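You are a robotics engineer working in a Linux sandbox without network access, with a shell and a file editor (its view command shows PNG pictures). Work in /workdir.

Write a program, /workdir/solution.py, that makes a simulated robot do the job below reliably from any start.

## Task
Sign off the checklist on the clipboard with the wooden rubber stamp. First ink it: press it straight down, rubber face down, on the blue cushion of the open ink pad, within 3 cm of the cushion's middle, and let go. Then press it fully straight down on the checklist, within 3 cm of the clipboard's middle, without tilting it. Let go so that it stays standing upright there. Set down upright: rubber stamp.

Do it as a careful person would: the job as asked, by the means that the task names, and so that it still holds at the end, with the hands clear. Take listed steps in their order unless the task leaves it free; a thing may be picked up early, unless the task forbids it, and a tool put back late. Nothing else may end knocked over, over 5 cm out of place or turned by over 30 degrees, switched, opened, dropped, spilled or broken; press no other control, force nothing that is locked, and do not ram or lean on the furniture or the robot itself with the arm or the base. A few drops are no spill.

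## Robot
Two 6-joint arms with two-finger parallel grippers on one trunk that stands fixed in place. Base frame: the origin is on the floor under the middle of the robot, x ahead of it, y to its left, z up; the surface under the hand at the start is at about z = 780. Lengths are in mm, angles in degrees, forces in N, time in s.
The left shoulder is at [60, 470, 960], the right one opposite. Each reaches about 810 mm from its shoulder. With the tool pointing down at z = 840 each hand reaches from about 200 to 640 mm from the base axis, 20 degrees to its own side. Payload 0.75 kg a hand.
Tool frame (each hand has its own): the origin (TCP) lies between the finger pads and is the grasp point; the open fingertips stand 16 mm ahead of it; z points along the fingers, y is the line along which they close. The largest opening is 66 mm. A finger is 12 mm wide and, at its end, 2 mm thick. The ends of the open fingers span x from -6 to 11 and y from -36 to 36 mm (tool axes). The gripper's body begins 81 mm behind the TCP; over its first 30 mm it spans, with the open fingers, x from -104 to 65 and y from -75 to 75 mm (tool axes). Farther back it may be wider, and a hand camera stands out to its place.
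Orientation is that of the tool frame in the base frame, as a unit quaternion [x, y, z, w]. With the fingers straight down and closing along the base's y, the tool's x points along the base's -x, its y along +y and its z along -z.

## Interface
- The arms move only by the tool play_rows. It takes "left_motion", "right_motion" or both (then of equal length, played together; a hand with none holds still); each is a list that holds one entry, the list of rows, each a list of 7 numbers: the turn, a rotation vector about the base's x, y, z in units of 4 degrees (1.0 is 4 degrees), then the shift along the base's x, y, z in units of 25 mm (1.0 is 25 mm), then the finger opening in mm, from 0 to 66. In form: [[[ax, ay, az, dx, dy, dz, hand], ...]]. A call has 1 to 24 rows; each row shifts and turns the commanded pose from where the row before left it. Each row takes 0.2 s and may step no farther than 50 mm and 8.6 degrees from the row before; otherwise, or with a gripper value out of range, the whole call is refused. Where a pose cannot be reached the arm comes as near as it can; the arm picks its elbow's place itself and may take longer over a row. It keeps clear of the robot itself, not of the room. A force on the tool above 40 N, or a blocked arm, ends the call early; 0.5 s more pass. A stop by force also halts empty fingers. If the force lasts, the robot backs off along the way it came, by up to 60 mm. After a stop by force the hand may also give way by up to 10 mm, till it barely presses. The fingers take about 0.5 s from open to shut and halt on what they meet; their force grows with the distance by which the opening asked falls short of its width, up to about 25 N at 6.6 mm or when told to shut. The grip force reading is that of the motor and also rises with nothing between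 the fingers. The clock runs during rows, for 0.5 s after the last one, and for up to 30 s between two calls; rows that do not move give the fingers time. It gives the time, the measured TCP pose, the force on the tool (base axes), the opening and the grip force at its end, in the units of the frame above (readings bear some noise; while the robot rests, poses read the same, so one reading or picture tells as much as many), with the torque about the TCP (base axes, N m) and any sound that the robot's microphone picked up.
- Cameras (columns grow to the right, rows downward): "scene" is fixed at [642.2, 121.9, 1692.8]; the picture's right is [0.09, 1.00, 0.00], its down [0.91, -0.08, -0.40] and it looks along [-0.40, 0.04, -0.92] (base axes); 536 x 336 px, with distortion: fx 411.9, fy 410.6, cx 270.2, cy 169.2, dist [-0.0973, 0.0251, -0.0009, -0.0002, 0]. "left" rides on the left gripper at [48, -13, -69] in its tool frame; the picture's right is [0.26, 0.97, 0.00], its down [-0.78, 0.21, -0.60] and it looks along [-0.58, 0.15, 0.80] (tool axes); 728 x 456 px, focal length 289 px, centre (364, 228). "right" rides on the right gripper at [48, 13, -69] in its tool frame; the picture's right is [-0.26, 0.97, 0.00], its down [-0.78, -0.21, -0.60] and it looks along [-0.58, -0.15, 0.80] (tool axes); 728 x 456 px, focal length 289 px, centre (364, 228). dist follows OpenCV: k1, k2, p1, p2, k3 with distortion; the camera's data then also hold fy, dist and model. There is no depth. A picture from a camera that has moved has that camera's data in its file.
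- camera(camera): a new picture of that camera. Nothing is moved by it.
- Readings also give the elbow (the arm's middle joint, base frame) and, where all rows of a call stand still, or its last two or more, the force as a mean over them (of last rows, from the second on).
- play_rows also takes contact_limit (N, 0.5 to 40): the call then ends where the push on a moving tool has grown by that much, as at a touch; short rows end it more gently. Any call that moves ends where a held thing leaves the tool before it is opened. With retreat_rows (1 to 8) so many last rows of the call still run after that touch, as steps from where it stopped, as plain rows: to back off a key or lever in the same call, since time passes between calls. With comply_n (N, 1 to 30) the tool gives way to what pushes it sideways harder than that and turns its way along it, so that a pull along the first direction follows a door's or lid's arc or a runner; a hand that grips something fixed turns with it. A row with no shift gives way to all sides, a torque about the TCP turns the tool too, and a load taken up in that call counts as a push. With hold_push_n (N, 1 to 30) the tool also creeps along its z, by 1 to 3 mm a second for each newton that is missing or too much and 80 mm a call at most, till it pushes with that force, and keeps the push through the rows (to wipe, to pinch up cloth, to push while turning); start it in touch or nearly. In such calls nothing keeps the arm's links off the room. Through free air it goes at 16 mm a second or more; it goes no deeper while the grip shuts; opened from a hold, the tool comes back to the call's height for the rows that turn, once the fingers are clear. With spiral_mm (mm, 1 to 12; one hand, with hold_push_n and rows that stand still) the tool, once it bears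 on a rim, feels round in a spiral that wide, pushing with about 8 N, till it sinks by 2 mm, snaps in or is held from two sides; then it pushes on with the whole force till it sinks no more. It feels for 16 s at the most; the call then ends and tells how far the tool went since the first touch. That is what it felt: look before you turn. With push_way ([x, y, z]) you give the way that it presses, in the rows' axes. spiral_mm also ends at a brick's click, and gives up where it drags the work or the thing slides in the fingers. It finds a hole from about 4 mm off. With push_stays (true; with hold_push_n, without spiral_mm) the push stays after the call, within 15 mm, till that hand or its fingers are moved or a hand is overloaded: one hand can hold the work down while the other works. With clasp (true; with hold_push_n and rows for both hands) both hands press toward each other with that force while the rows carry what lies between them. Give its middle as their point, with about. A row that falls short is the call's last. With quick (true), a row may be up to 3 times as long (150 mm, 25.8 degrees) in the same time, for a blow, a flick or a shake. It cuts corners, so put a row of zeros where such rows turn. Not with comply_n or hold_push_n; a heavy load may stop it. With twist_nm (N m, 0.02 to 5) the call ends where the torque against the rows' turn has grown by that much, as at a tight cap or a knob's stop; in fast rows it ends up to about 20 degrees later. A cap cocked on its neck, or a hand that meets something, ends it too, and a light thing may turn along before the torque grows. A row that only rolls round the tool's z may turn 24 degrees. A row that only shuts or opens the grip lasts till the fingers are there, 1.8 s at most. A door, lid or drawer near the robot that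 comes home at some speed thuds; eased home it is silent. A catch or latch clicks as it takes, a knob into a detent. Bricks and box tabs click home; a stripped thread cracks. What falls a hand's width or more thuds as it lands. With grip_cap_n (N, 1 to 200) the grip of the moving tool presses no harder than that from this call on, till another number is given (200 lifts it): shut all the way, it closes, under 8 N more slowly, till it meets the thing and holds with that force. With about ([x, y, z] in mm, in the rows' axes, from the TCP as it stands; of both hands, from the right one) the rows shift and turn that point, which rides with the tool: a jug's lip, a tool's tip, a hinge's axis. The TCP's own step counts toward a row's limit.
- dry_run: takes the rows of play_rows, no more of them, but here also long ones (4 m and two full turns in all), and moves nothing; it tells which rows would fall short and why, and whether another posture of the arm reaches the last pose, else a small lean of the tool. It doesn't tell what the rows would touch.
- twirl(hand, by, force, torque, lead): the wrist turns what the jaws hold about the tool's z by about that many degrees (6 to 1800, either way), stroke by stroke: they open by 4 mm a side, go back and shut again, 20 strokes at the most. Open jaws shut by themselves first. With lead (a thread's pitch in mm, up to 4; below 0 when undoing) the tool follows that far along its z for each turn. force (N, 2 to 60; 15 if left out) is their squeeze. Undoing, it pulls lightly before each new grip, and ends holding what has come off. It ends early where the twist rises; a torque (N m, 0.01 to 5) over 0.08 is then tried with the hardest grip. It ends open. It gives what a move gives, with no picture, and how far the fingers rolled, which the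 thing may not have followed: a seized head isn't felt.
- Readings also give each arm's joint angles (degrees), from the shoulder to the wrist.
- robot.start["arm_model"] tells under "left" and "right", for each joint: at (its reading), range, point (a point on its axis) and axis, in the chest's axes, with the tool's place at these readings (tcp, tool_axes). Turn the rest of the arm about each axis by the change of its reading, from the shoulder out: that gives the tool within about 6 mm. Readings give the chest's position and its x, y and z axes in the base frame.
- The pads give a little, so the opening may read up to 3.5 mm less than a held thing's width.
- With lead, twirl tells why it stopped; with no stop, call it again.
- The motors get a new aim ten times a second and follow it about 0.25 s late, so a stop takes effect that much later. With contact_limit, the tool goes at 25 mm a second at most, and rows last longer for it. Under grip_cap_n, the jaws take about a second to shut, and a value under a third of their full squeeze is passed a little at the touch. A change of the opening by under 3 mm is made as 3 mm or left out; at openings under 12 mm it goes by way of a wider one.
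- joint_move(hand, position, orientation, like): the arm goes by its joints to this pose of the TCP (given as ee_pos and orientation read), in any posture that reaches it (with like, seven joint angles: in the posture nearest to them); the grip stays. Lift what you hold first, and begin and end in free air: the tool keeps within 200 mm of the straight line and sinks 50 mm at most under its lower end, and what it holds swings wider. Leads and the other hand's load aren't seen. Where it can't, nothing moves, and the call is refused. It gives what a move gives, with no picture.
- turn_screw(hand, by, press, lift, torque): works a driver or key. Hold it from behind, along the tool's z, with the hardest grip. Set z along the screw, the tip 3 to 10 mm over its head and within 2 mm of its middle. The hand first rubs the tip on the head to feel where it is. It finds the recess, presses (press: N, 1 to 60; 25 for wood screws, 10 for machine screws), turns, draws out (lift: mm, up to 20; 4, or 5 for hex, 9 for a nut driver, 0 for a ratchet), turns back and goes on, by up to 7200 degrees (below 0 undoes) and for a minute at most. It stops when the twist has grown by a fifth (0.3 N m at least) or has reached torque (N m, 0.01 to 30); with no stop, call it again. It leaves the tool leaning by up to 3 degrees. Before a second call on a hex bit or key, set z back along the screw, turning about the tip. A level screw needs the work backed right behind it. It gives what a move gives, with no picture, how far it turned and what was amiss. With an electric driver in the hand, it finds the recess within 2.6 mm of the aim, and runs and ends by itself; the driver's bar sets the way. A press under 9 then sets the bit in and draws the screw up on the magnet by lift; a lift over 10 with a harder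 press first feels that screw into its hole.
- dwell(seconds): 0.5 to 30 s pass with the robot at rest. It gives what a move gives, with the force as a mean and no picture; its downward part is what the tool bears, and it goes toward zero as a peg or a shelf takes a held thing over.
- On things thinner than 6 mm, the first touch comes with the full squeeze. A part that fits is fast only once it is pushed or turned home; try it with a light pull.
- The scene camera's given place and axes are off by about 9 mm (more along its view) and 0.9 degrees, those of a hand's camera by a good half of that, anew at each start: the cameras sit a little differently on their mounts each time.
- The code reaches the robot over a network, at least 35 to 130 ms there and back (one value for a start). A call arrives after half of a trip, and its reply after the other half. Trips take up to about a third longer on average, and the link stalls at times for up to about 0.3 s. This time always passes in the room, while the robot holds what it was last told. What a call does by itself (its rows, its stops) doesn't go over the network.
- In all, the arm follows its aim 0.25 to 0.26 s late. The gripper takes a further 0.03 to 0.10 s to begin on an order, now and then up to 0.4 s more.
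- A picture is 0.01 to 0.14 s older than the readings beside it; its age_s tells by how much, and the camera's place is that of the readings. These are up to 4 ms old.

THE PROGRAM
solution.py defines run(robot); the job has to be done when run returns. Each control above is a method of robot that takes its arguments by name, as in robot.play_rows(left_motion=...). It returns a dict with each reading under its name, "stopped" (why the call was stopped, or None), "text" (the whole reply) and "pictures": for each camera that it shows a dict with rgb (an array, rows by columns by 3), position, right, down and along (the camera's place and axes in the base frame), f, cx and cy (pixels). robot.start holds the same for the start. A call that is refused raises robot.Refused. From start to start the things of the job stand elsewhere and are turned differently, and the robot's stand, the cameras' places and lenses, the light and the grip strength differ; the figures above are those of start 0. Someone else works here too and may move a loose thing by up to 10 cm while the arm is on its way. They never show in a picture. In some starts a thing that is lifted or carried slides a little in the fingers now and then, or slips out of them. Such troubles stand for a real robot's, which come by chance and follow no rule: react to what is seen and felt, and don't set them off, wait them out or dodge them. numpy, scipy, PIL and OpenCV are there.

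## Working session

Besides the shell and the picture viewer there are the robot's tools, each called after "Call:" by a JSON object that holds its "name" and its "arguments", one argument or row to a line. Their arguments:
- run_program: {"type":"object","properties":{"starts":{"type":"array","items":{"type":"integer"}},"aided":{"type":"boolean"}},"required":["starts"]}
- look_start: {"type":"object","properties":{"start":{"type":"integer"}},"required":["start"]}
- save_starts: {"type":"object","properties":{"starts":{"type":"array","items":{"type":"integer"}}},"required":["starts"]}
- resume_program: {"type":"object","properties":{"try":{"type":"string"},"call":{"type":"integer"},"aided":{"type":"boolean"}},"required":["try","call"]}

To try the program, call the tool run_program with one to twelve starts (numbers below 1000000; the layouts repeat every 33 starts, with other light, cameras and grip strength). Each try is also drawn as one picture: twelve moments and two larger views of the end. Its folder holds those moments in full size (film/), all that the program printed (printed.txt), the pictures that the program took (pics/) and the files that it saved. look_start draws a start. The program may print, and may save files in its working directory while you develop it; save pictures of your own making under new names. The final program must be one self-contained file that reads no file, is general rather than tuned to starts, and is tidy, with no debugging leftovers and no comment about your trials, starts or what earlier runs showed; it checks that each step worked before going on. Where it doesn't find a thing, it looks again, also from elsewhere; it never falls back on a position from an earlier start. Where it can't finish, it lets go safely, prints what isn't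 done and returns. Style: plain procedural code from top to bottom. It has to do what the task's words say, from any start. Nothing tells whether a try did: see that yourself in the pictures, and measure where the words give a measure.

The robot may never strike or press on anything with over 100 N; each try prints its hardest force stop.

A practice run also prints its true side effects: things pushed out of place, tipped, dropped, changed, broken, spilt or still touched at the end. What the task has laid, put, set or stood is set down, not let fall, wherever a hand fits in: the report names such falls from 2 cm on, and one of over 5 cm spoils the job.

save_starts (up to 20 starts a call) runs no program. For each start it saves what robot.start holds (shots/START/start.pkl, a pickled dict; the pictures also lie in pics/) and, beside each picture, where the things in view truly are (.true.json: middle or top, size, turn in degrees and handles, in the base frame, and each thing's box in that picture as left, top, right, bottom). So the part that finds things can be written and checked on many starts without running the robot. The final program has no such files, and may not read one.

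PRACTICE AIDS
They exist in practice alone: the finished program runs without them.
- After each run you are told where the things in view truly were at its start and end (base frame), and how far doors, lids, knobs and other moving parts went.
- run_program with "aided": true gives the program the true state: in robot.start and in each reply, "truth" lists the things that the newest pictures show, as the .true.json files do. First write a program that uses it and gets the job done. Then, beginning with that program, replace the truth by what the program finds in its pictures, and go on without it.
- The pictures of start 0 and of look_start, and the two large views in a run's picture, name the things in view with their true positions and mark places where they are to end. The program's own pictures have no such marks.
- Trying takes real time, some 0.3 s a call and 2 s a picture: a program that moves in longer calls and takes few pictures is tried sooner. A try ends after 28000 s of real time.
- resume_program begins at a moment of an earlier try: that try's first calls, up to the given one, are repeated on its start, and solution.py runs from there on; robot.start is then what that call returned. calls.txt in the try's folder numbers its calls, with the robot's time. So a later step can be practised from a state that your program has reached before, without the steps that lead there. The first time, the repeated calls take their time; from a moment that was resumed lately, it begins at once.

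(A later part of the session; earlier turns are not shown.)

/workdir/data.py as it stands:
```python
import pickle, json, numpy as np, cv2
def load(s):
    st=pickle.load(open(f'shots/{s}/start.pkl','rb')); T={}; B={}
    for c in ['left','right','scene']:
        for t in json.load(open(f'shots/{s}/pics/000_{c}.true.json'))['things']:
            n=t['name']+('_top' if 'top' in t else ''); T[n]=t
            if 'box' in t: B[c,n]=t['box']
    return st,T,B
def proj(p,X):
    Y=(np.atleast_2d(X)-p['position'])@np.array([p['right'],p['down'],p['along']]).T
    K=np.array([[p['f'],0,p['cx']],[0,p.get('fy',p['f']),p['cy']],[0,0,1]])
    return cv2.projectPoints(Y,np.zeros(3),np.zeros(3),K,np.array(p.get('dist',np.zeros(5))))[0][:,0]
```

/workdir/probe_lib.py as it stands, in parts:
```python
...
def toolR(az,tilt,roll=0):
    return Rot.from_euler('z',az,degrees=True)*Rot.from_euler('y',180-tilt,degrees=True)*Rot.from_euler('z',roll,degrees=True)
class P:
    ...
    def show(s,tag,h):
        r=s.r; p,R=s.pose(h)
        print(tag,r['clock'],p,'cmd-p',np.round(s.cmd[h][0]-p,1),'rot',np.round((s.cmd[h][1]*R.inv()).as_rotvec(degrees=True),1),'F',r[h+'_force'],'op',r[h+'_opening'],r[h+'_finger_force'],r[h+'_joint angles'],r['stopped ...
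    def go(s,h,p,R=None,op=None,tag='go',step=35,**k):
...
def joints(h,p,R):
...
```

```bash
mkdir -p /workdir/src; cd /workdir; cat > src/a_head.py <<'E'
"""Ink the rubber stamp on its pad, then press it on the checklist and leave it standing.

Things are found by fitting their known shapes to their outlines in the pictures:
roughly with the scene camera, then closely with the camera of the working hand.
A pose is a pair (position in mm, Rotation) in the base frame.
"""
import cv2
import numpy as np
from scipy.spatial.transform import Rotation as Rot

HANDS = ("left", "right")
UP = np.array([0.0, 0.0, 1.0])

# The work surface, and the flat targets on it: length, width, height of the top.
TABLE_Z = 780.0
WORK_X, WORK_Y = (200.0, 680.0), (-680.0, 680.0)
TARGETS = {"cushion": (96.0, 58.0, 794.0), "checklist": (297.0, 210.0, 787.0)}

# The stamp, from the middle of its rubber face: the block and the turned handle.
BLOCK_HALF, BLOCK_Z = (31.2, 15.2), (1.0, 17.0)
HANDLE = [(16, 9.0), (27, 8.0), (33, 7.4), (39, 9.1), (46, 12.0), (53, 14.7), (58, 16.0),
          (63, 15.9), (68, 14.9), (72, 11.6), (75.5, 5.3), (78, 0.3)]  # height, radius
KNOB = np.array([0.0, 0.0, 60.0])

# Corners of a finger's end in the tool frame, with y counted from its gripping face.
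FINGER = np.array([[7.6, 2.0, 16.0], [7.9, 0.3, 16.0], [-2.1, 0.3, 16.0],
                   [-22.9, 5.8, -45.0], [19.7, 29.6, -45.0]])
E
cat > src/b_vision.py <<'E'


# ---------------------------------------------------------------- poses and shapes

def turn(axis, degrees):
    return Rot.from_euler(axis, degrees, degrees=True)


def place(pose, points):
    return pose[1].apply(points) + pose[0]


def lean(pose):
    """Degrees between a pose's z axis and the vertical."""
    return np.degrees(np.arccos(np.clip(pose[1].apply(UP)[2], -1, 1)))


def heading(pose):
    x = pose[1].apply([1.0, 0.0, 0.0])
    return np.degrees(np.arctan2(x[1], x[0]))


def wrap(degrees, period=360.0):
    return (degrees + period / 2) % period - period / 2


def stamp_shape():
    """The stamp as convex parts, each given by its corner points."""
    signs = np.array([[x, y, z] for x in (-1, 1) for y in (-1, 1) for z in (-1, 1)])
    half = np.array([*BLOCK_HALF, (BLOCK_Z[1] - BLOCK_Z[0]) / 2])
    block = np.vstack([signs * (half - 2 + 2 * axis) for axis in np.eye(3)])
    around = np.linspace(0, 2 * np.pi, 20, endpoint=False)
    rings = [np.c_[r * np.cos(around), r * np.sin(around), np.full(20, z)] for z, r in HANDLE]
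    neck = [np.vstack(rings[i:i + 2]) for i in range(4)]
    return [block + UP * np.mean(BLOCK_Z), *neck, np.vstack(rings[4:])]


def target_shape(name):
    length, width, _ = TARGETS[name]
    return [np.array([[1, 1, 0], [-1, 1, 0], [-1, -1, 0], [1, -1, 0]]) * [length / 2, width / 2, 0]]


def finger_shape(opening):
    return [(FINGER + [0, opening / 2, 0]) * [1, side, 1] for side in (1, -1)]


# ---------------------------------------------------------------- pictures

def make_view(picture, last_green=(70.0, 68.0, 42.0)):
    """A picture's geometry, and its pixels sorted by colour relative to the table's green."""
    rgb = cv2.GaussianBlur(picture["rgb"].astype(np.float32), (0, 0), 0.8) + 1
    r, g, b = cv2.split(rgb)
    olive = (g > 1.3 * b) & (np.abs(r / g - 1.04) < 0.15) & (g > 35) & (g < 125)
    green = np.median(rgb[olive], axis=0) if olive.mean() > 0.03 else np.array(last_green)
    red = r - g * green[0] / green[1]
    yellow = (1 - b / g) / (1 - green[2] / green[1])

    def past_half(level):
        return level > 0.5 * cv2.dilate(level, np.ones((5, 5)))

    wood = (red > 0.11 * g) & (red > 7) & (yellow > 0.5) & past_half(red)
    f = picture["f"]
    return {
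        "eye": np.array(picture["position"], float),
        "axes": np.array([picture["right"], picture["down"], picture["along"]], float),
        "lens": np.array([[f, 0, picture["cx"]], [0, picture.get("fy", f), picture["cy"]], [0, 0, 1]]),
        "dist": np.array(picture.get("dist", np.zeros(5)), float),
        "green": green,
        "table": (np.abs(red) < 0.07 * g) & (yellow > 0.65) & (g < 1.5 * green[1]),
        "dark": (g - b < 0.45 * (green[1] - green[2])) & (rgb.max(axis=2) < 1.15 * green[1]),
        "stamp": wood,
        "cushion": (b > 1.4 * r) & (b > 1.15 * g) & (b - r > 20) & past_half(b - r),
        "checklist": (g > 1.9 * green[1]) & (yellow < 0.6) & (b < 1.3 * r) & past_half(g) & ~wood,
        "covers": [],
    }


def rays(view, pixels):
    flat = cv2.undistortPoints(np.array(pixels, float).reshape(-1, 1, 2), view["lens"], view["dist"])
    way = np.c_[flat[:, 0], np.ones(len(flat))] @ view["axes"]
    return way / np.linalg.norm(way, axis=1, keepdims=True)


def sample(view, mask, points):
    """The mask's values where the points appear; 0 for points outside the picture."""
    seen = (points - view["eye"]) @ view["axes"].T
    ahead = seen[:, 2] > 0.5 * np.linalg.norm(seen, axis=1)
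    seen[~ahead] = UP
    u, v = cv2.projectPoints(seen, np.zeros(3), np.zeros(3), view["lens"], view["dist"])[0][:, 0].T
    u, v = np.round(u).astype(int), np.round(v).astype(int)
    inside = ahead & (u >= 0) & (v >= 0) & (u < mask.shape[1]) & (v < mask.shape[0])
    return np.where(inside, mask[v * inside, u * inside], 0)


def on_plane(view, way, height):
    """Where rays meet a level plane; far away for those that never do."""
    return view["eye"] + way * ((height - view["eye"][2]) / np.minimum(way[:, 2], -1e-3))[:, None]


def in_work_area(points):
    x, y = np.atleast_2d(points)[:, :2].T
    return (x > WORK_X[0]) & (x < WORK_X[1]) & (y > WORK_Y[0]) & (y < WORK_Y[1])


def blobs(mask, least):
    """Outer contours of the mask's patches that hold at least so many pixels."""
    contours = cv2.findContours(mask.astype(np.uint8), cv2.RETR_EXTERNAL, cv2.CHAIN_APPROX_NONE)[0]
    return [c[:, 0] for c in contours if cv2.contourArea(c) >= least]


def miss(view, parts, way):
    """By how many pixels rays pass outside the outline of convex parts (below 0: inside)."""
    nearest = np.full(len(way), np.inf)
    for corners in parts:
        corners = corners - view["eye"]
        middle = corners.mean(axis=0)
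        if len(corners) > 4:
            across = np.cross(middle, [0.6, 0.64, 0.48])
            flat = corners @ np.c_[across, np.cross(middle, across) / np.linalg.norm(middle)]
            flat = 1000 * flat / (corners @ middle)[:, None]
            corners = corners[cv2.convexHull(flat.astype(np.float32), returnPoints=False)[:, 0]]
        normals = np.cross(corners, np.roll(corners, -1, axis=0))
        normals *= (-np.sign(normals @ middle) / (np.linalg.norm(normals, axis=1) + 1e-9))[:, None]
        nearest = np.minimum(nearest, (way @ normals.T).max(axis=1))
    return nearest * view["lens"][0, 0]


def outline(view, contours, most=300):
    """Rays along contours, without the stretches at the picture's border or at the fingers."""
    height, width = view["table"].shape
    pixels = np.vstack(contours)
    pixels = pixels[np.all((pixels > 1) & (pixels < [width - 2, height - 2]), axis=1)]
    if len(pixels) == 0:
        return np.zeros((0, 3))
    way = rays(view, pixels)
    way = way[miss(view, view["covers"], way) > 3]
    return way[::len(way) // most + 1]


def fit(view, shape, way, guess, spread, pivot=(0, 0, 0), widths=(12, 6, 3, 1.5)):
    """Move a shape from a guessed pose till its outline lies on the rays.

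    spread says how far the guess may be off (x, y, z in mm; turns about them in degrees).
    Rays inside the outline count less, as something may hide that part of it.
    Gives the pose, the share of the rays that lie on the outline, and the remaining doubt.
    """
    centre = place(guess, pivot)

    def posed(step):
        rot = Rot.from_rotvec(step[3:], degrees=True) * guess[1]
        return centre + step[:3] - rot.apply(pivot), rot

    def errors(step):
        pose = posed(step)
        return miss(view, [place(pose, part) for part in shape], way) + 0.45

    step, prior = np.zeros(6), 1 / np.square(spread, dtype=float)
    for width in np.repeat(widths, 3):
        error = errors(step)
        slope = np.column_stack([(errors(step + 0.02 * e) - error) / 0.02 for e in np.eye(6)])
        scale = np.where(error > 0, 2.5 * width, width)
        weight = 0.7 / width ** 2 / (1 + (error / scale) ** 2) ** 2
        normal = slope.T @ (slope * weight[:, None]) + np.diag(prior)
        step -= np.linalg.solve(normal, slope.T @ (weight * error) + prior * step)
    return posed(step), np.mean(np.abs(errors(step)) < 1.5), np.sqrt(np.diag(np.linalg.inv(normal)))


def shows_table(view, shape, pose):
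    """The share of a shape's place in the picture at which bare table shows instead."""
    mix = np.random.default_rng(0)
    inner = [mix.dirichlet(np.full(len(part), 2.0 / len(part)), 150) @ part for part in shape]
    points = place(pose, np.vstack(inner))
    seen = sample(view, np.ones_like(view["table"]), points)
    return sample(view, view["table"], points).sum() / max(seen.sum(), 1)


# ---------------------------------------------------------------- finding things

def find_target(view, name, slack, expected=None):
    """The pose of the cushion or the checklist, or None. slack: the view's error (mm, degrees)."""
    length, width, height = TARGETS[name]
    shape = target_shape(name)
    contours = [c for c in blobs(view[name], 40)
                if in_work_area(on_plane(view, rays(view, c), height)).mean() > 0.6]
    if not contours:
        return None
    patches = cv2.drawContours(np.zeros(view[name].shape, np.uint8), contours, -1, 1, -1)

    # Slide the rectangle over a top view: onto its own colour, and off the bare table.
    cell = 5.0
    x, y = np.meshgrid(np.arange(WORK_X[0] - 100, WORK_X[1] + 100, cell),
                       np.arange(WORK_Y[0] - 100, WORK_Y[1] + 100, cell))
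    grid = np.c_[x.ravel(), y.ravel(), np.full(x.size, height)]
    evidence = sample(view, patches - view["table"].astype(np.float32), grid).reshape(x.shape)
    half = int(np.hypot(length, width) / 2 / cell) + 1
    u, v = np.meshgrid(*[np.arange(-half, half + 1) * cell] * 2)
    found = []
    for yaw in np.arange(0, 180, 5):
        cos, sin = np.cos(np.radians(yaw)), np.sin(np.radians(yaw))
        kernel = (np.abs(u * cos + v * sin) < length / 2) & (np.abs(v * cos - u * sin) < width / 2)
        score = cv2.filter2D(evidence.astype(np.float32), -1, kernel.astype(np.float32)).ravel()
        found.append((score.max(), yaw, grid[score.argmax()]))
    _, yaw, middle = max(found, key=lambda entry: entry[0])
    guesses = [(middle, turn("z", yaw)), (middle, turn("z", yaw + 90))]
    if expected is not None:
        guesses.insert(0, expected)

    reach = np.hypot(length, width) / 2
    contours = [c for c in contours if np.linalg.norm(
        np.median(on_plane(view, rays(view, c), height), axis=0) - middle) < reach + 20]
    beside_stamp = cv2.dilate(view["stamp"].astype(np.uint8), np.ones((9, 9))) > 0
    way = outline(view, [np.zeros((0, 2), int)] + [c[~beside_stamp[c[:, 1], c[:, 0]]] for c in contours])
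    if len(way) < 30:
        return None
    best, best_share = None, 0.4
    for guess in guesses:
        pose, share, doubt = fit(view, shape, way, guess, (60, 60, slack[0], slack[1], slack[1], 30),
                                 widths=(25, 12, 6, 3, 1.5))
        plausible = abs(pose[0][2] - height) < 4 * slack[0] and lean(pose) < 3 * slack[1]
        if (share > best_share and plausible and doubt[:2].max() < 5
                and shows_table(view, shape, pose) < 0.05):
            best, best_share = pose, share + 0.03
    return best


def resting_poses(knob_over, height):
    """The ways in which the stamp can stand or lie with its middle over a point."""
    ways = [(turn("z", yaw), 0.0) for yaw in range(0, 180, 45)]
    ways += [(turn("z", yaw) * turn("x", 90), 15.5) for yaw in range(0, 360, 45)]
    ways += [(turn("z", yaw) * turn("y", 106), 30.0) for yaw in range(0, 360, 45)]
    return ways


def find_stamp(view, slack, expected=None, lying=True):
    """The pose of the stamp where it stands or lies, or None."""
    shape, middle = stamp_shape(), np.array([0.0, 0.0, 35.0])
    best, best_share = None, 0.55
    for contour in blobs(view["stamp"], 30):
        moments = cv2.moments(contour)
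        sight = rays(view, [[moments["m10"] / moments["m00"], moments["m01"] / moments["m00"]]])
        spot = on_plane(view, sight, TABLE_Z + 40)[0]
        area = moments["m00"] * (np.linalg.norm(spot - view["eye"]) / view["lens"][0, 0]) ** 2
        way = outline(view, [contour])
        if not (in_work_area(spot)[0] and 900 < area < 12000 and len(way) > 25):
            continue
        for rest, foot in resting_poses(None, None):
            offset = rest.apply(middle)
            guess = (on_plane(view, sight, TABLE_Z + 5 + foot + offset[2])[0] - offset, rest)
            if lean(guess) > 45 and (best_share > 0.7 or not lying):
                break
            pose, share, _ = fit(view, shape, way, guess, (30, 30, slack[0], slack[1], slack[1], 30), middle)
            if (share > best_share and abs(pose[0][2] - guess[0][2]) < 4 * slack[0]
                    and shows_table(view, shape, pose) < 0.08):
                best, best_share = pose, share
    return best
E
cat > evalvis.py <<'E'
import time,sys
exec(open('src/a_head.py').read()+open('src/b_vision.py').read())
from data import load
for s in range(40):
    st,T,B=load(s); v=make_view(st['pictures']['scene']); out=f'{s:2d} '
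    for n,tp,ty in (('stamp',np.array([*T['rubber stamp']['centre'][:2],780]),-90),('cushion',T['ink pad_top']['top'],T['ink pad_top']['yaw']),('checklist',[*T['clipboard']['centre'][:2],787],T['clipboard']['yaw']+90)):
        t=time.time(); p=find_stamp(v,(8,1)) if n=='stamp' else find_target(v,n,(8,1)); t=time.time()-t
        out+=f'| {n[:3]} '+('None' if p is None else f'{(p[0]-tp).round().astype(int)} yaw {wrap(heading(p)-ty,180):.0f} lean {lean(p):.0f}').ljust(32)+f'{t:.1f}s '
    print(out)
E
python3 evalvis.py
```

```text
 0 | sta [ -7 -13   5] yaw -0 lean 0     0.2s | cus [ 0 -9 20] yaw 0 lean 1         0.1s | che [-10 -21 -10] yaw 1 lean 1      0.1s 
 1 | sta [ 2 -2  5] yaw -1 lean 0        0.2s | cus [5 1 5] yaw 0 lean 0            0.1s | che [ 2 -6 10] yaw 1 lean 0         0.1s 
 2 | sta [-14   3   4] yaw -1 lean 0     0.4s | cus [-17   7  13] yaw 1 lean 0      0.1s | che [-16  10   7] yaw 0 lean 0      0.1s 
 3 | sta [-18  13   4] yaw -1 lean 0     1.2s | cus [-19  15   5] yaw 0 lean 0      0.1s | che [-18  18   3] yaw 0 lean 0      0.1s 
 4 | sta [-1  7  4] yaw -1 lean 0        0.6s | cus [ 2 11  4] yaw -0 lean 0        0.1s | che [  1  -3 -11] yaw -0 lean 0     0.1s 
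 5 | sta [ 20 -20   3] yaw -0 lean 0     1.1s | cus [ 16 -18  13] yaw -0 lean 1     0.1s | che None                            0.1s 
 6 | sta [7 3 3] yaw -0 lean 0           0.6s | cus [6 9 4] yaw -1 lean 0           0.1s | che [ 9  5 -6] yaw -0 lean 0        0.1s 
 7 | sta [ 6 -7  5] yaw -3 lean 0        0.2s | cus [ 5 -6  9] yaw -0 lean 0        0.1s | che [  9 -15   1] yaw 0 lean 0      0.1s 
 8 | sta [ 0 23  4] yaw -2 lean 0        0.4s | cus [-3 22  9] yaw 1 lean 0         0.1s | che [ 2 20  2] yaw -0 lean 1        0.1s 
 9 | sta [ 5 14  2] yaw -2 lean 0        0.6s | cus [-1 18  4] yaw -2 lean 0        0.1s | che [10 17 -6] yaw -1 lean 0        0.1s 
10 | sta [-3 28  5] yaw -22 lean 0       0.4s | cus [-5 32  5] yaw -0 lean 0        0.1s | che [ 2 32 14] yaw 0 lean 0         0.1s 
11 | sta [-2 -2  4] yaw 0 lean 0         3.1s | cus [ 3  4 10] yaw 1 lean 1         0.1s | che [-5  4  2] yaw 1 lean 0         0.1s 
12 | sta [ -4 -12   5] yaw -1 lean 0     0.6s | cus [-7 -6  4] yaw 0 lean 0         0.1s | che [ -7 -21  -2] yaw 0 lean 0      0.1s 
13 | sta [15  8  8] yaw -0 lean 0        0.2s | cus [15 10 17] yaw -1 lean 0        0.1s | che [16  2  6] yaw 0 lean 0         0.1s 
14 | sta [-17  -1   7] yaw -0 lean 0     1.1s | cus [-19   0  18] yaw 0 lean 0      0.1s | che [-20   4  13] yaw -0 lean 0     0.1s 
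15 | sta [-2 20  3] yaw 0 lean 0         2.2s | cus [-2 25 13] yaw 0 lean 0         0.1s | che [-3 24  3] yaw 0 lean 0         0.1s 
16 | sta [-8  2  5] yaw -2 lean 0        1.2s | cus [-9  0  1] yaw -1 lean 0        0.1s | che [-13   5   5] yaw -1 lean 0     0.1s 
17 | sta [11 -8  0] yaw 4 lean 1         1.4s | cus [ 6 -3  7] yaw -0 lean 1        0.1s | che [ 3 -3  2] yaw 1 lean 0         0.1s 
18 | sta [ 20 -10   4] yaw -2 lean 0     0.4s | cus [ 17 -11  10] yaw 0 lean 0      0.1s | che [ 18 -18   2] yaw 0 lean 1      0.1s 
19 | sta [-11   8   4] yaw 1 lean 0      0.4s | cus [-12   9   4] yaw 0 lean 0      0.1s | che [-12   3  10] yaw -0 lean 1     0.1s 
20 | sta [ 1 15  5] yaw -4 lean 0        0.4s | cus [ 0 15  7] yaw -0 lean 0        0.1s | che [ 6 21 12] yaw -0 lean 1        0.1s 
21 | sta [0 9 2] yaw -1 lean 0           2.4s | cus [-2 14  3] yaw -1 lean 0        0.1s | che [-7  3  5] yaw 0 lean 0         0.1s 
22 | sta [ 1 21  5] yaw -1 lean 0        0.2s | cus [ 0 23 15] yaw -0 lean 0        0.1s | che [ 3 27 11] yaw -1 lean 0        0.1s 
23 | sta [-18  25   3] yaw -1 lean 0     0.2s | cus [-20  31   9] yaw -0 lean 0     0.1s | che [-11  24   0] yaw -1 lean 0     0.1s 
24 | sta [19 -4  4] yaw -2 lean 0        0.2s | cus [17 -1  1] yaw -3 lean 0        0.1s | che [ 16 -12   1] yaw -0 lean 0     0.1s 
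25 | sta [16 14  4] yaw -1 lean 0        0.2s | cus [16 18  8] yaw 1 lean 0         0.1s | che [20 20  6] yaw -0 lean 0        0.1s 
26 | sta [4 7 5] yaw -1 lean 0           0.6s | cus [3 8 7] yaw 0 lean 0            0.1s | che [ 0 18 21] yaw 1 lean 0         0.1s 
27 | sta [6 1 4] yaw -1 lean 0           1.4s | cus [ 3  6 12] yaw 1 lean 1         0.1s | che [-3 -1 -8] yaw 1 lean 0         0.1s 
28 | sta [-26  13   6] yaw -4 lean 0     0.6s | cus [-24  10  10] yaw -1 lean 1     0.1s | che [-25  12  12] yaw -1 lean 1     0.1s 
29 | sta [ 4 11  4] yaw -1 lean 0        1.9s | cus [10 18  7] yaw 2 lean 0         0.1s | che [ -6  -2 -11] yaw 2 lean 0      0.1s 
30 | sta [-16  -8   5] yaw -2 lean 0     1.3s | cus [-15 -13   8] yaw -0 lean 0     0.1s | che [-11   0  10] yaw -1 lean 1     0.1s 
31 | sta [-3 -5  5] yaw 0 lean 0         0.4s | cus [-3  0 11] yaw -0 lean 1        0.1s | che [-2  4 10] yaw 0 lean 0         0.1s 
32 | sta [ 2 -5  5] yaw -3 lean 0        0.4s | cus [ 2 -5  6] yaw 0 lean 0         0.1s | che [ 2  5 10] yaw -0 lean 0        0.1s 
33 | sta [-14  -6   5] yaw -1 lean 0     0.4s | cus [-15  -3   6] yaw 0 lean 0      0.1s | che [-13 -11   5] yaw 0 lean 0      0.1s 
34 | sta [-9 -9  4] yaw -1 lean 0        1.2s | cus [-12  -5  10] yaw -0 lean 0     0.1s | che [-10 -18  -9] yaw -0 lean 1     0.1s 
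35 | sta [-1 -3  4] yaw 2 lean 0         0.4s | cus [ 2 -2  6] yaw 1 lean 0         0.1s | che [-5 -1 -3] yaw 1 lean 0         0.1s 
36 | sta [-6  0  4] yaw -1 lean 0        1.2s | cus [-9  6 10] yaw -1 lean 1        0.1s | che [-5  6  0] yaw -0 lean 0        0.1s 
37 | sta [-7 -9  4] yaw -1 lean 0        1.8s | cus [-6 -2 14] yaw -0 lean 1        0.1s | che [ -5 -12   9] yaw -0 lean 0     0.1s 
38 | sta [-1 -2  7] yaw 6 lean 0         3.1s | cus [ 3  1 20] yaw -0 lean 1        0.1s | che [-3  4  4] yaw 1 lean 0         0.1s 
39 | sta [ 6 -7  2] yaw -0 lean 0        1.2s | cus [12 -1 15] yaw -0 lean 1        0.1s | che [ 4 -2 -9] yaw 0 lean 0         0.1s 
```

```bash
cd /workdir; cat probe_lib.py > solution.py; cat >> solution.py <<'E'
def run(robot):
    s=P(robot); h='right'; out=open('o.txt','w')
    s.show=lambda tag,h: print(tag,s.r['clock'],s.pose(h)[0],'e',np.round(s.cmd[h][0]-s.pose(h)[0],1),'dq',np.round(joints(h,*s.cmd[h])-joints(h,*s.pose(h)),1),'F',np.round(s.r[h+'_force']),s.r['stopped'] or '',file=out)
    s.go('left',[300,620,1050])
    for rad,t in ((450,0),(735,48)):
        az=62; c=np.array([60+rad*np.cos(np.radians(az)),-470+rad*np.sin(np.radians(az)),900])
        s.go(h,c+[0,0,30],toolR(az,t),tag='far'); s.go(h,c,tag='dn30')
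        s.go(h,c+[0,0,40],tag='up40')
        for i in range(3): s.r=robot.dwell(seconds=1.5); s.show('dwell',h)
        s.go(h,c,tag='dn40')
        for i in range(2): s.r=robot.dwell(seconds=1.5); s.show('dwell',h)
        s.go(h,c+[0,0,40],tag='up40 slow',step=3)
        s.go(h,c,tag='dn40 slow',step=3)
        for i in range(4): s.go(h,c+[0,0,3*i+3],tag='up3')
        for i in range(3): s.go(h,c+[0,0,12]+np.array([-.88,.47,0])*3*(i+1),tag='side3')
        for i in range(3): s.go(h,s.cmd[h][0]-np.array([.47,.88,0])*3,tag='in3')
    out.close()
E
```

```text
(no output)
```

Call:
{"name": "run_program", "arguments": {
  "starts": [1],
  "aided": true
}}

```text
start 1: the program ran to its end; ended at 67 s after 43 calls; force stops 1, the hardest at 40 N; side effects: none; picture: runs/006_start1/film.png
truly, at the start (base frame, mm): rubber stamp middle [362.0, -103.0, 819.0], turned -90.0 degrees; ink pad top [551.0, -341.0, 794.0], turned 145.0 degrees; clipboard middle [472.0, 175.0, 789.0], turned 4.0 degrees; ink pad middle [530.0, -371.0, 788.0], turned 145.0 degrees; shirt back panel middle [740.0, -91.0, 783.0], its own corners [[644.0, 198.0, 783.0], [650.0, -374.0, 782.0], [688.0, -356.0, 784.0], [761.0, 70.0, 785.0]], 57% lying open
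truly, at the end (base frame, mm): rubber stamp middle [362.0, -103.0, 819.0], turned -90.0 degrees; ink pad top [551.0, -341.0, 794.0], turned 145.0 degrees; clipboard middle [472.0, 175.0, 789.0], turned 4.0 degrees; looped cloth scrap middle [760.0, 337.0, 785.0]; bundle ticket middle [766.0, 370.0, 780.0], its own corners [[730.0, 385.0, 780.0], [741.0, 340.0, 780.0], [801.0, 354.0, 780.0], [791.0, 399.0, 780.0]], 100% lying open; shirt back panel middle [740.0, -91.0, 783.0], its own corners [[644.0, 198.0, 783.0], [650.0, -374.0, 782.0], [688.0, -356.0, 784.0], [761.0, 70.0, 785.0]], 57% lying open
clock: 66.2
left_ee_pos: [301.5, 622.4, 1056.1]
left_orientation: [-0.002, 1.0, -0.005, -0.003]
left_force: [-1.0, -1.0, -0.7]
left_torque: [-0.02, -0.01, 0.05]
left_opening: 66.0
left_finger_force: 0.2
left_joint angles: [-32.5, -13.4, 0.0, 105.3, 0.4, 88.8, -32.4]
left_elbow: [50.0, 464.1, 1266.0]
right_ee_pos: [394.7, 173.4, 876.7]
right_orientation: [-0.478, 0.79, 0.2, 0.329]
right_force: [-4.9, -7.4, 0.0]
right_torque: [-0.01, 0.0, -0.05]
right_opening: 66.0
right_finger_force: 0.1
right_joint angles: [62.5, 58.7, 0.0, 40.6, -0.1, 35.5, 0.2]
right_elbow: [192.0, -215.0, 1064.9]
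right join
```

```bash
cd /workdir; cat $(ls -d runs/* | tail -1)/o.txt | sed 's/  */ /g; s/\[ /[/g'
```

```text
go 3.6 [301.2 619.4 1055.6] e [-1.2 0.6 -5.6] dq [-0.5 -0.4 1.4 1.1 -1.5 -0.6] F [-9. -6. -7.] 
far 6.6 [270.5 -74.9 933.2] e [0.8 2.2 -3.2] dq [0.2 0.9 -0.7 -0.5 0.2 0.1] F [-8. -16. -3.] 
dn30 7.5 [271.6 -72. 906.6] e [-0.3 -0.7 -6.6] dq [0.1 0.9 -0. -0.3 0. 0.1] F [2. 3. 6.] 
up40 8.5 [268.9 -76.3 921.2] e [2.4 3.6 18.8] dq [0.1 -1.4 -1.6 -0.3 1.3 0.1] F [1. -2. -10.] 
dwell 10.6 [268.9 -75.9 922.7] e [2.4 3.2 17.3] dq [0.1 -1.3 -1.5 -0.3 1.2 -0. ] F [1. -0. -8.] 
dwell 12.8 [269.3 -75.5 923.7] e [2. 2.8 16.3] dq [0. -1.2 -1.3 -0.2 1.1 -0. ] F [1. 2. -7.] 
dwell 14.9 [269.3 -75. 924.5] e [2. 2.3 15.5] dq [0. -1.2 -1.3 -0.3 1.1 -0. ] F [2. 2. -5.] 
dn40 15.9 [269.8 -74.1 906.1] e [1.5 1.4 -6.1] dq [0. 1.4 -0.9 -0.3 0.5 -0. ] F [2. 3. 6.] 
dwell 18.0 [269.6 -74.3 904.3] e [1.7 1.6 -4.3] dq [-0. 1.2 -1. -0.2 0.6 -0.1] F [0. 1. 5.] 
dwell 20.2 [269.6 -74.6 903.8] e [1.7 1.9 -3.8] dq [0. 1.1 -1.1 -0.3 0.6 -0. ] F [-0. -0. 5.] 
up40 slow 23.6 [270. -76.4 925. ] e [1.3 3.7 15. ] dq [0.2 -1.2 -1.1 -0.2 0.6 0.2] F [-1. -2. -9.] 
dn40 slow 27.0 [272.2 -72.1 905.7] e [-0.9 -0.6 -5.7] dq [0.1 0.9 -0.3 -0.2 0.4 0.1] F [2. 3. 6.] 
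up3 27.8 [272. -72.4 905.3] e [-0.7 -0.3 -2.3] dq [0.1 0.6 -0.5 -0.1 0.8 0. ] F [-0. -1. 1.] 
up3 28.7 [271.2 -73.7 905.1] e [0.1 1. 0.9] dq [0.1 0.3 -0.7 -0.2 0.8 0.1] F [-1. -2. -1.] 
up3 29.6 [270.5 -75.4 905.2] e [0.8 2.7 3.8] dq [0.2 0.1 -1. -0.2 0.7 0.1] F [-4. -8. -4.] 
up3 30.4 [269.9 -75.8 906.2] e [1.4 3.1 5.8] dq [0.1 -0. -1.1 -0.3 0.8 0.1] F [-5. -10. -5.] 
side3 31.3 [268.2 -74.5 906.5] e [0.4 3.2 5.5] dq [0.3 -0.1 -1. -0.3 0.7 0.2] F [-4. -10. -4.] 
side3 32.1 [265.8 -73.4 906.7] e [0.2 3.5 5.3] dq [0.3 -0. -1. -0.3 0.7 0.2] F [-0. -2. -2.] 
side3 33.0 [263.3 -71.9 906.6] e [0. 3.5 5.4] dq [0.3 0. -1.1 -0.2 0.8 0.2] F [2. 2. -1.] 
in3 33.8 [262.8 -71.9 906.7] e [-0.9 0.8 5.3] dq [0.3 -0.5 -0.2 -0.3 0.4 0.2] F [7. 14. 1.] 
in3 34.6 [261.5 -74.5 904. ] e [-1. 0.8 8. ] dq [0.2 -1.1 0.1 -0.2 0. 0.2] F [7. 17. 0.] 
in3 35.5 [260. -77.4 902.1] e [-0.9 1. 9.9] dq [0.3 -1.4 0.1 -0.2 0. 0.2] F [10. 19. -1.] 
far 37.9 [403.5 176.3 923.1] e [1.6 2.7 6.9] dq [0.1 0.6 -2.1 -0.8 0.8 0.8] F [-17. -30. -2.] 
dn30 38.7 [403.7 176.6 902.1] e [1.4 2.4 -2.1] dq [0.2 1.4 -2.3 -1.1 1.1 1.2] F [4. 7. 6.] 
up40 39.9 [403.9 177.2 924.8] e [1.2 1.8 15.2] dq [0.2 -0.3 -1.8 -0.9 0.9 0.9] F [-13. -24. -5.] 
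dwell 42.0 [404.5 177.5 926.9] e [0.6 1.5 13.1] dq [0.2 -0.2 -1.6 -1. 1. 1.1] F [-12. -22. -3.] 
dwell 44.1 [404.5 177.7 927.5] e [0.6 1.3 12.5] dq [0.2 -0.2 -1.7 -0.8 1.1 0.8] F [-9. -18. -4.] 
dwell 46.2 [404.6 177.8 927.9] e [0.5 1.2 12.1] dq [0.2 -0.2 -1.5 -0.8 1. 0.8] F [-8. -14. -2.] 
dn40 47.2 [405.3 178.2 902.1] e [-0.2 0.8 -2.1] dq [0.2 0.5 -0.6 -1.1 0.3 1.1] F [5. 7. 6.] 
dwell 49.4 [404.8 178.2 900.6] e [0.3 0.8 -0.6] dq [0.2 0.5 -1. -1. 0.6 1. ] F [3. 4. 6.] 
dwell 51.5 [404.6 178.2 899.3] e [0.5 0.8 0.7] dq [0.1 0.3 -0.8 -0.9 0.4 1. ] F [1. 3. 5.] 
up40 slow 54.9 [404.5 177.2 917.4] e [0.6 1.8 22.6] dq [0.2 -1.1 -1.4 -0.9 0.9 1. ] F [-10. -19. -6.] 
dn40 slow 58.3 [405.8 178.9 901.3] e [-0.7 0.1 -1.3] dq [0.2 0.1 -0.2 -1. 0.3 1.2] F [4. 7. 7.] 
up3 59.2 [405.7 179. 899.6] e [-0.6 -0. 3.4] dq [0.2 -0.3 -0.1 -1. 0.4 1.2] F [-14. -23. 0.] 
up3 60.0 [405.6 178.8 899.2] e [-0.5 0.2 6.8] dq [0.2 -0.5 -0.3 -1.2 0.6 1.3] F [-10. -18. 0.] 
up3 60.9 [405.1 178. 898.3] e [-0. 1. 10.7] dq [0.2 -0.6 -0.7 -1.1 0.7 1.2] F [-6. -12. -0.] 
up3 61.7 [404.8 177.2 898.5] e [0.3 1.8 13.5] dq [0.2 -0.7 -0.7 -1.1 0.4 1.2] F [-14. -26. -3.] 
side3 62.5 [404. 177.7 898.7] e [-1.6 2.7 13.3] dq [0.4 -0.6 -1. -1.4 0.7 1.6] F [-9. -19. -1.] 
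side3 63.5 [401.8 178.7 899. ] e [-2. 3.1 13. ] dq [0.5 -0.5 -1. -1.3 0.6 1.5] F [1. 2. 2.] 
side3 64.3 [399. 180.4 898.9] e [-1.9 2.8 13.1] dq [0.4 -0.6 -1. -0.9 0.7 1.1] F [-1. -4. 0.] 
in3 65.1 [397.1 177.4 887.6] e [-1.4 3.2 24.4] dq [0.4 -1.7 -0.4 -1.1 0.3 1.3] F [16. 29. -0.] 
in3 66.2 [394.7 173.4 876.7] e [-0.4 4.5 35.3] dq [0.4 -2.5 -0.6 -1.1 0.4 1.3] F [-5. -7. 0.] stopped in row 1 (right hand): the force on the tool passed its limit at 40 N (the readings are from after the stop); the commanded pose is now the measured one
in3 67.1 [393.2 170.8 868.2] e [0.1 -0. 8.5] dq [0. -0.9 0.4 -0.1 -0. 0.1] F [14. 26. -1.] 
```

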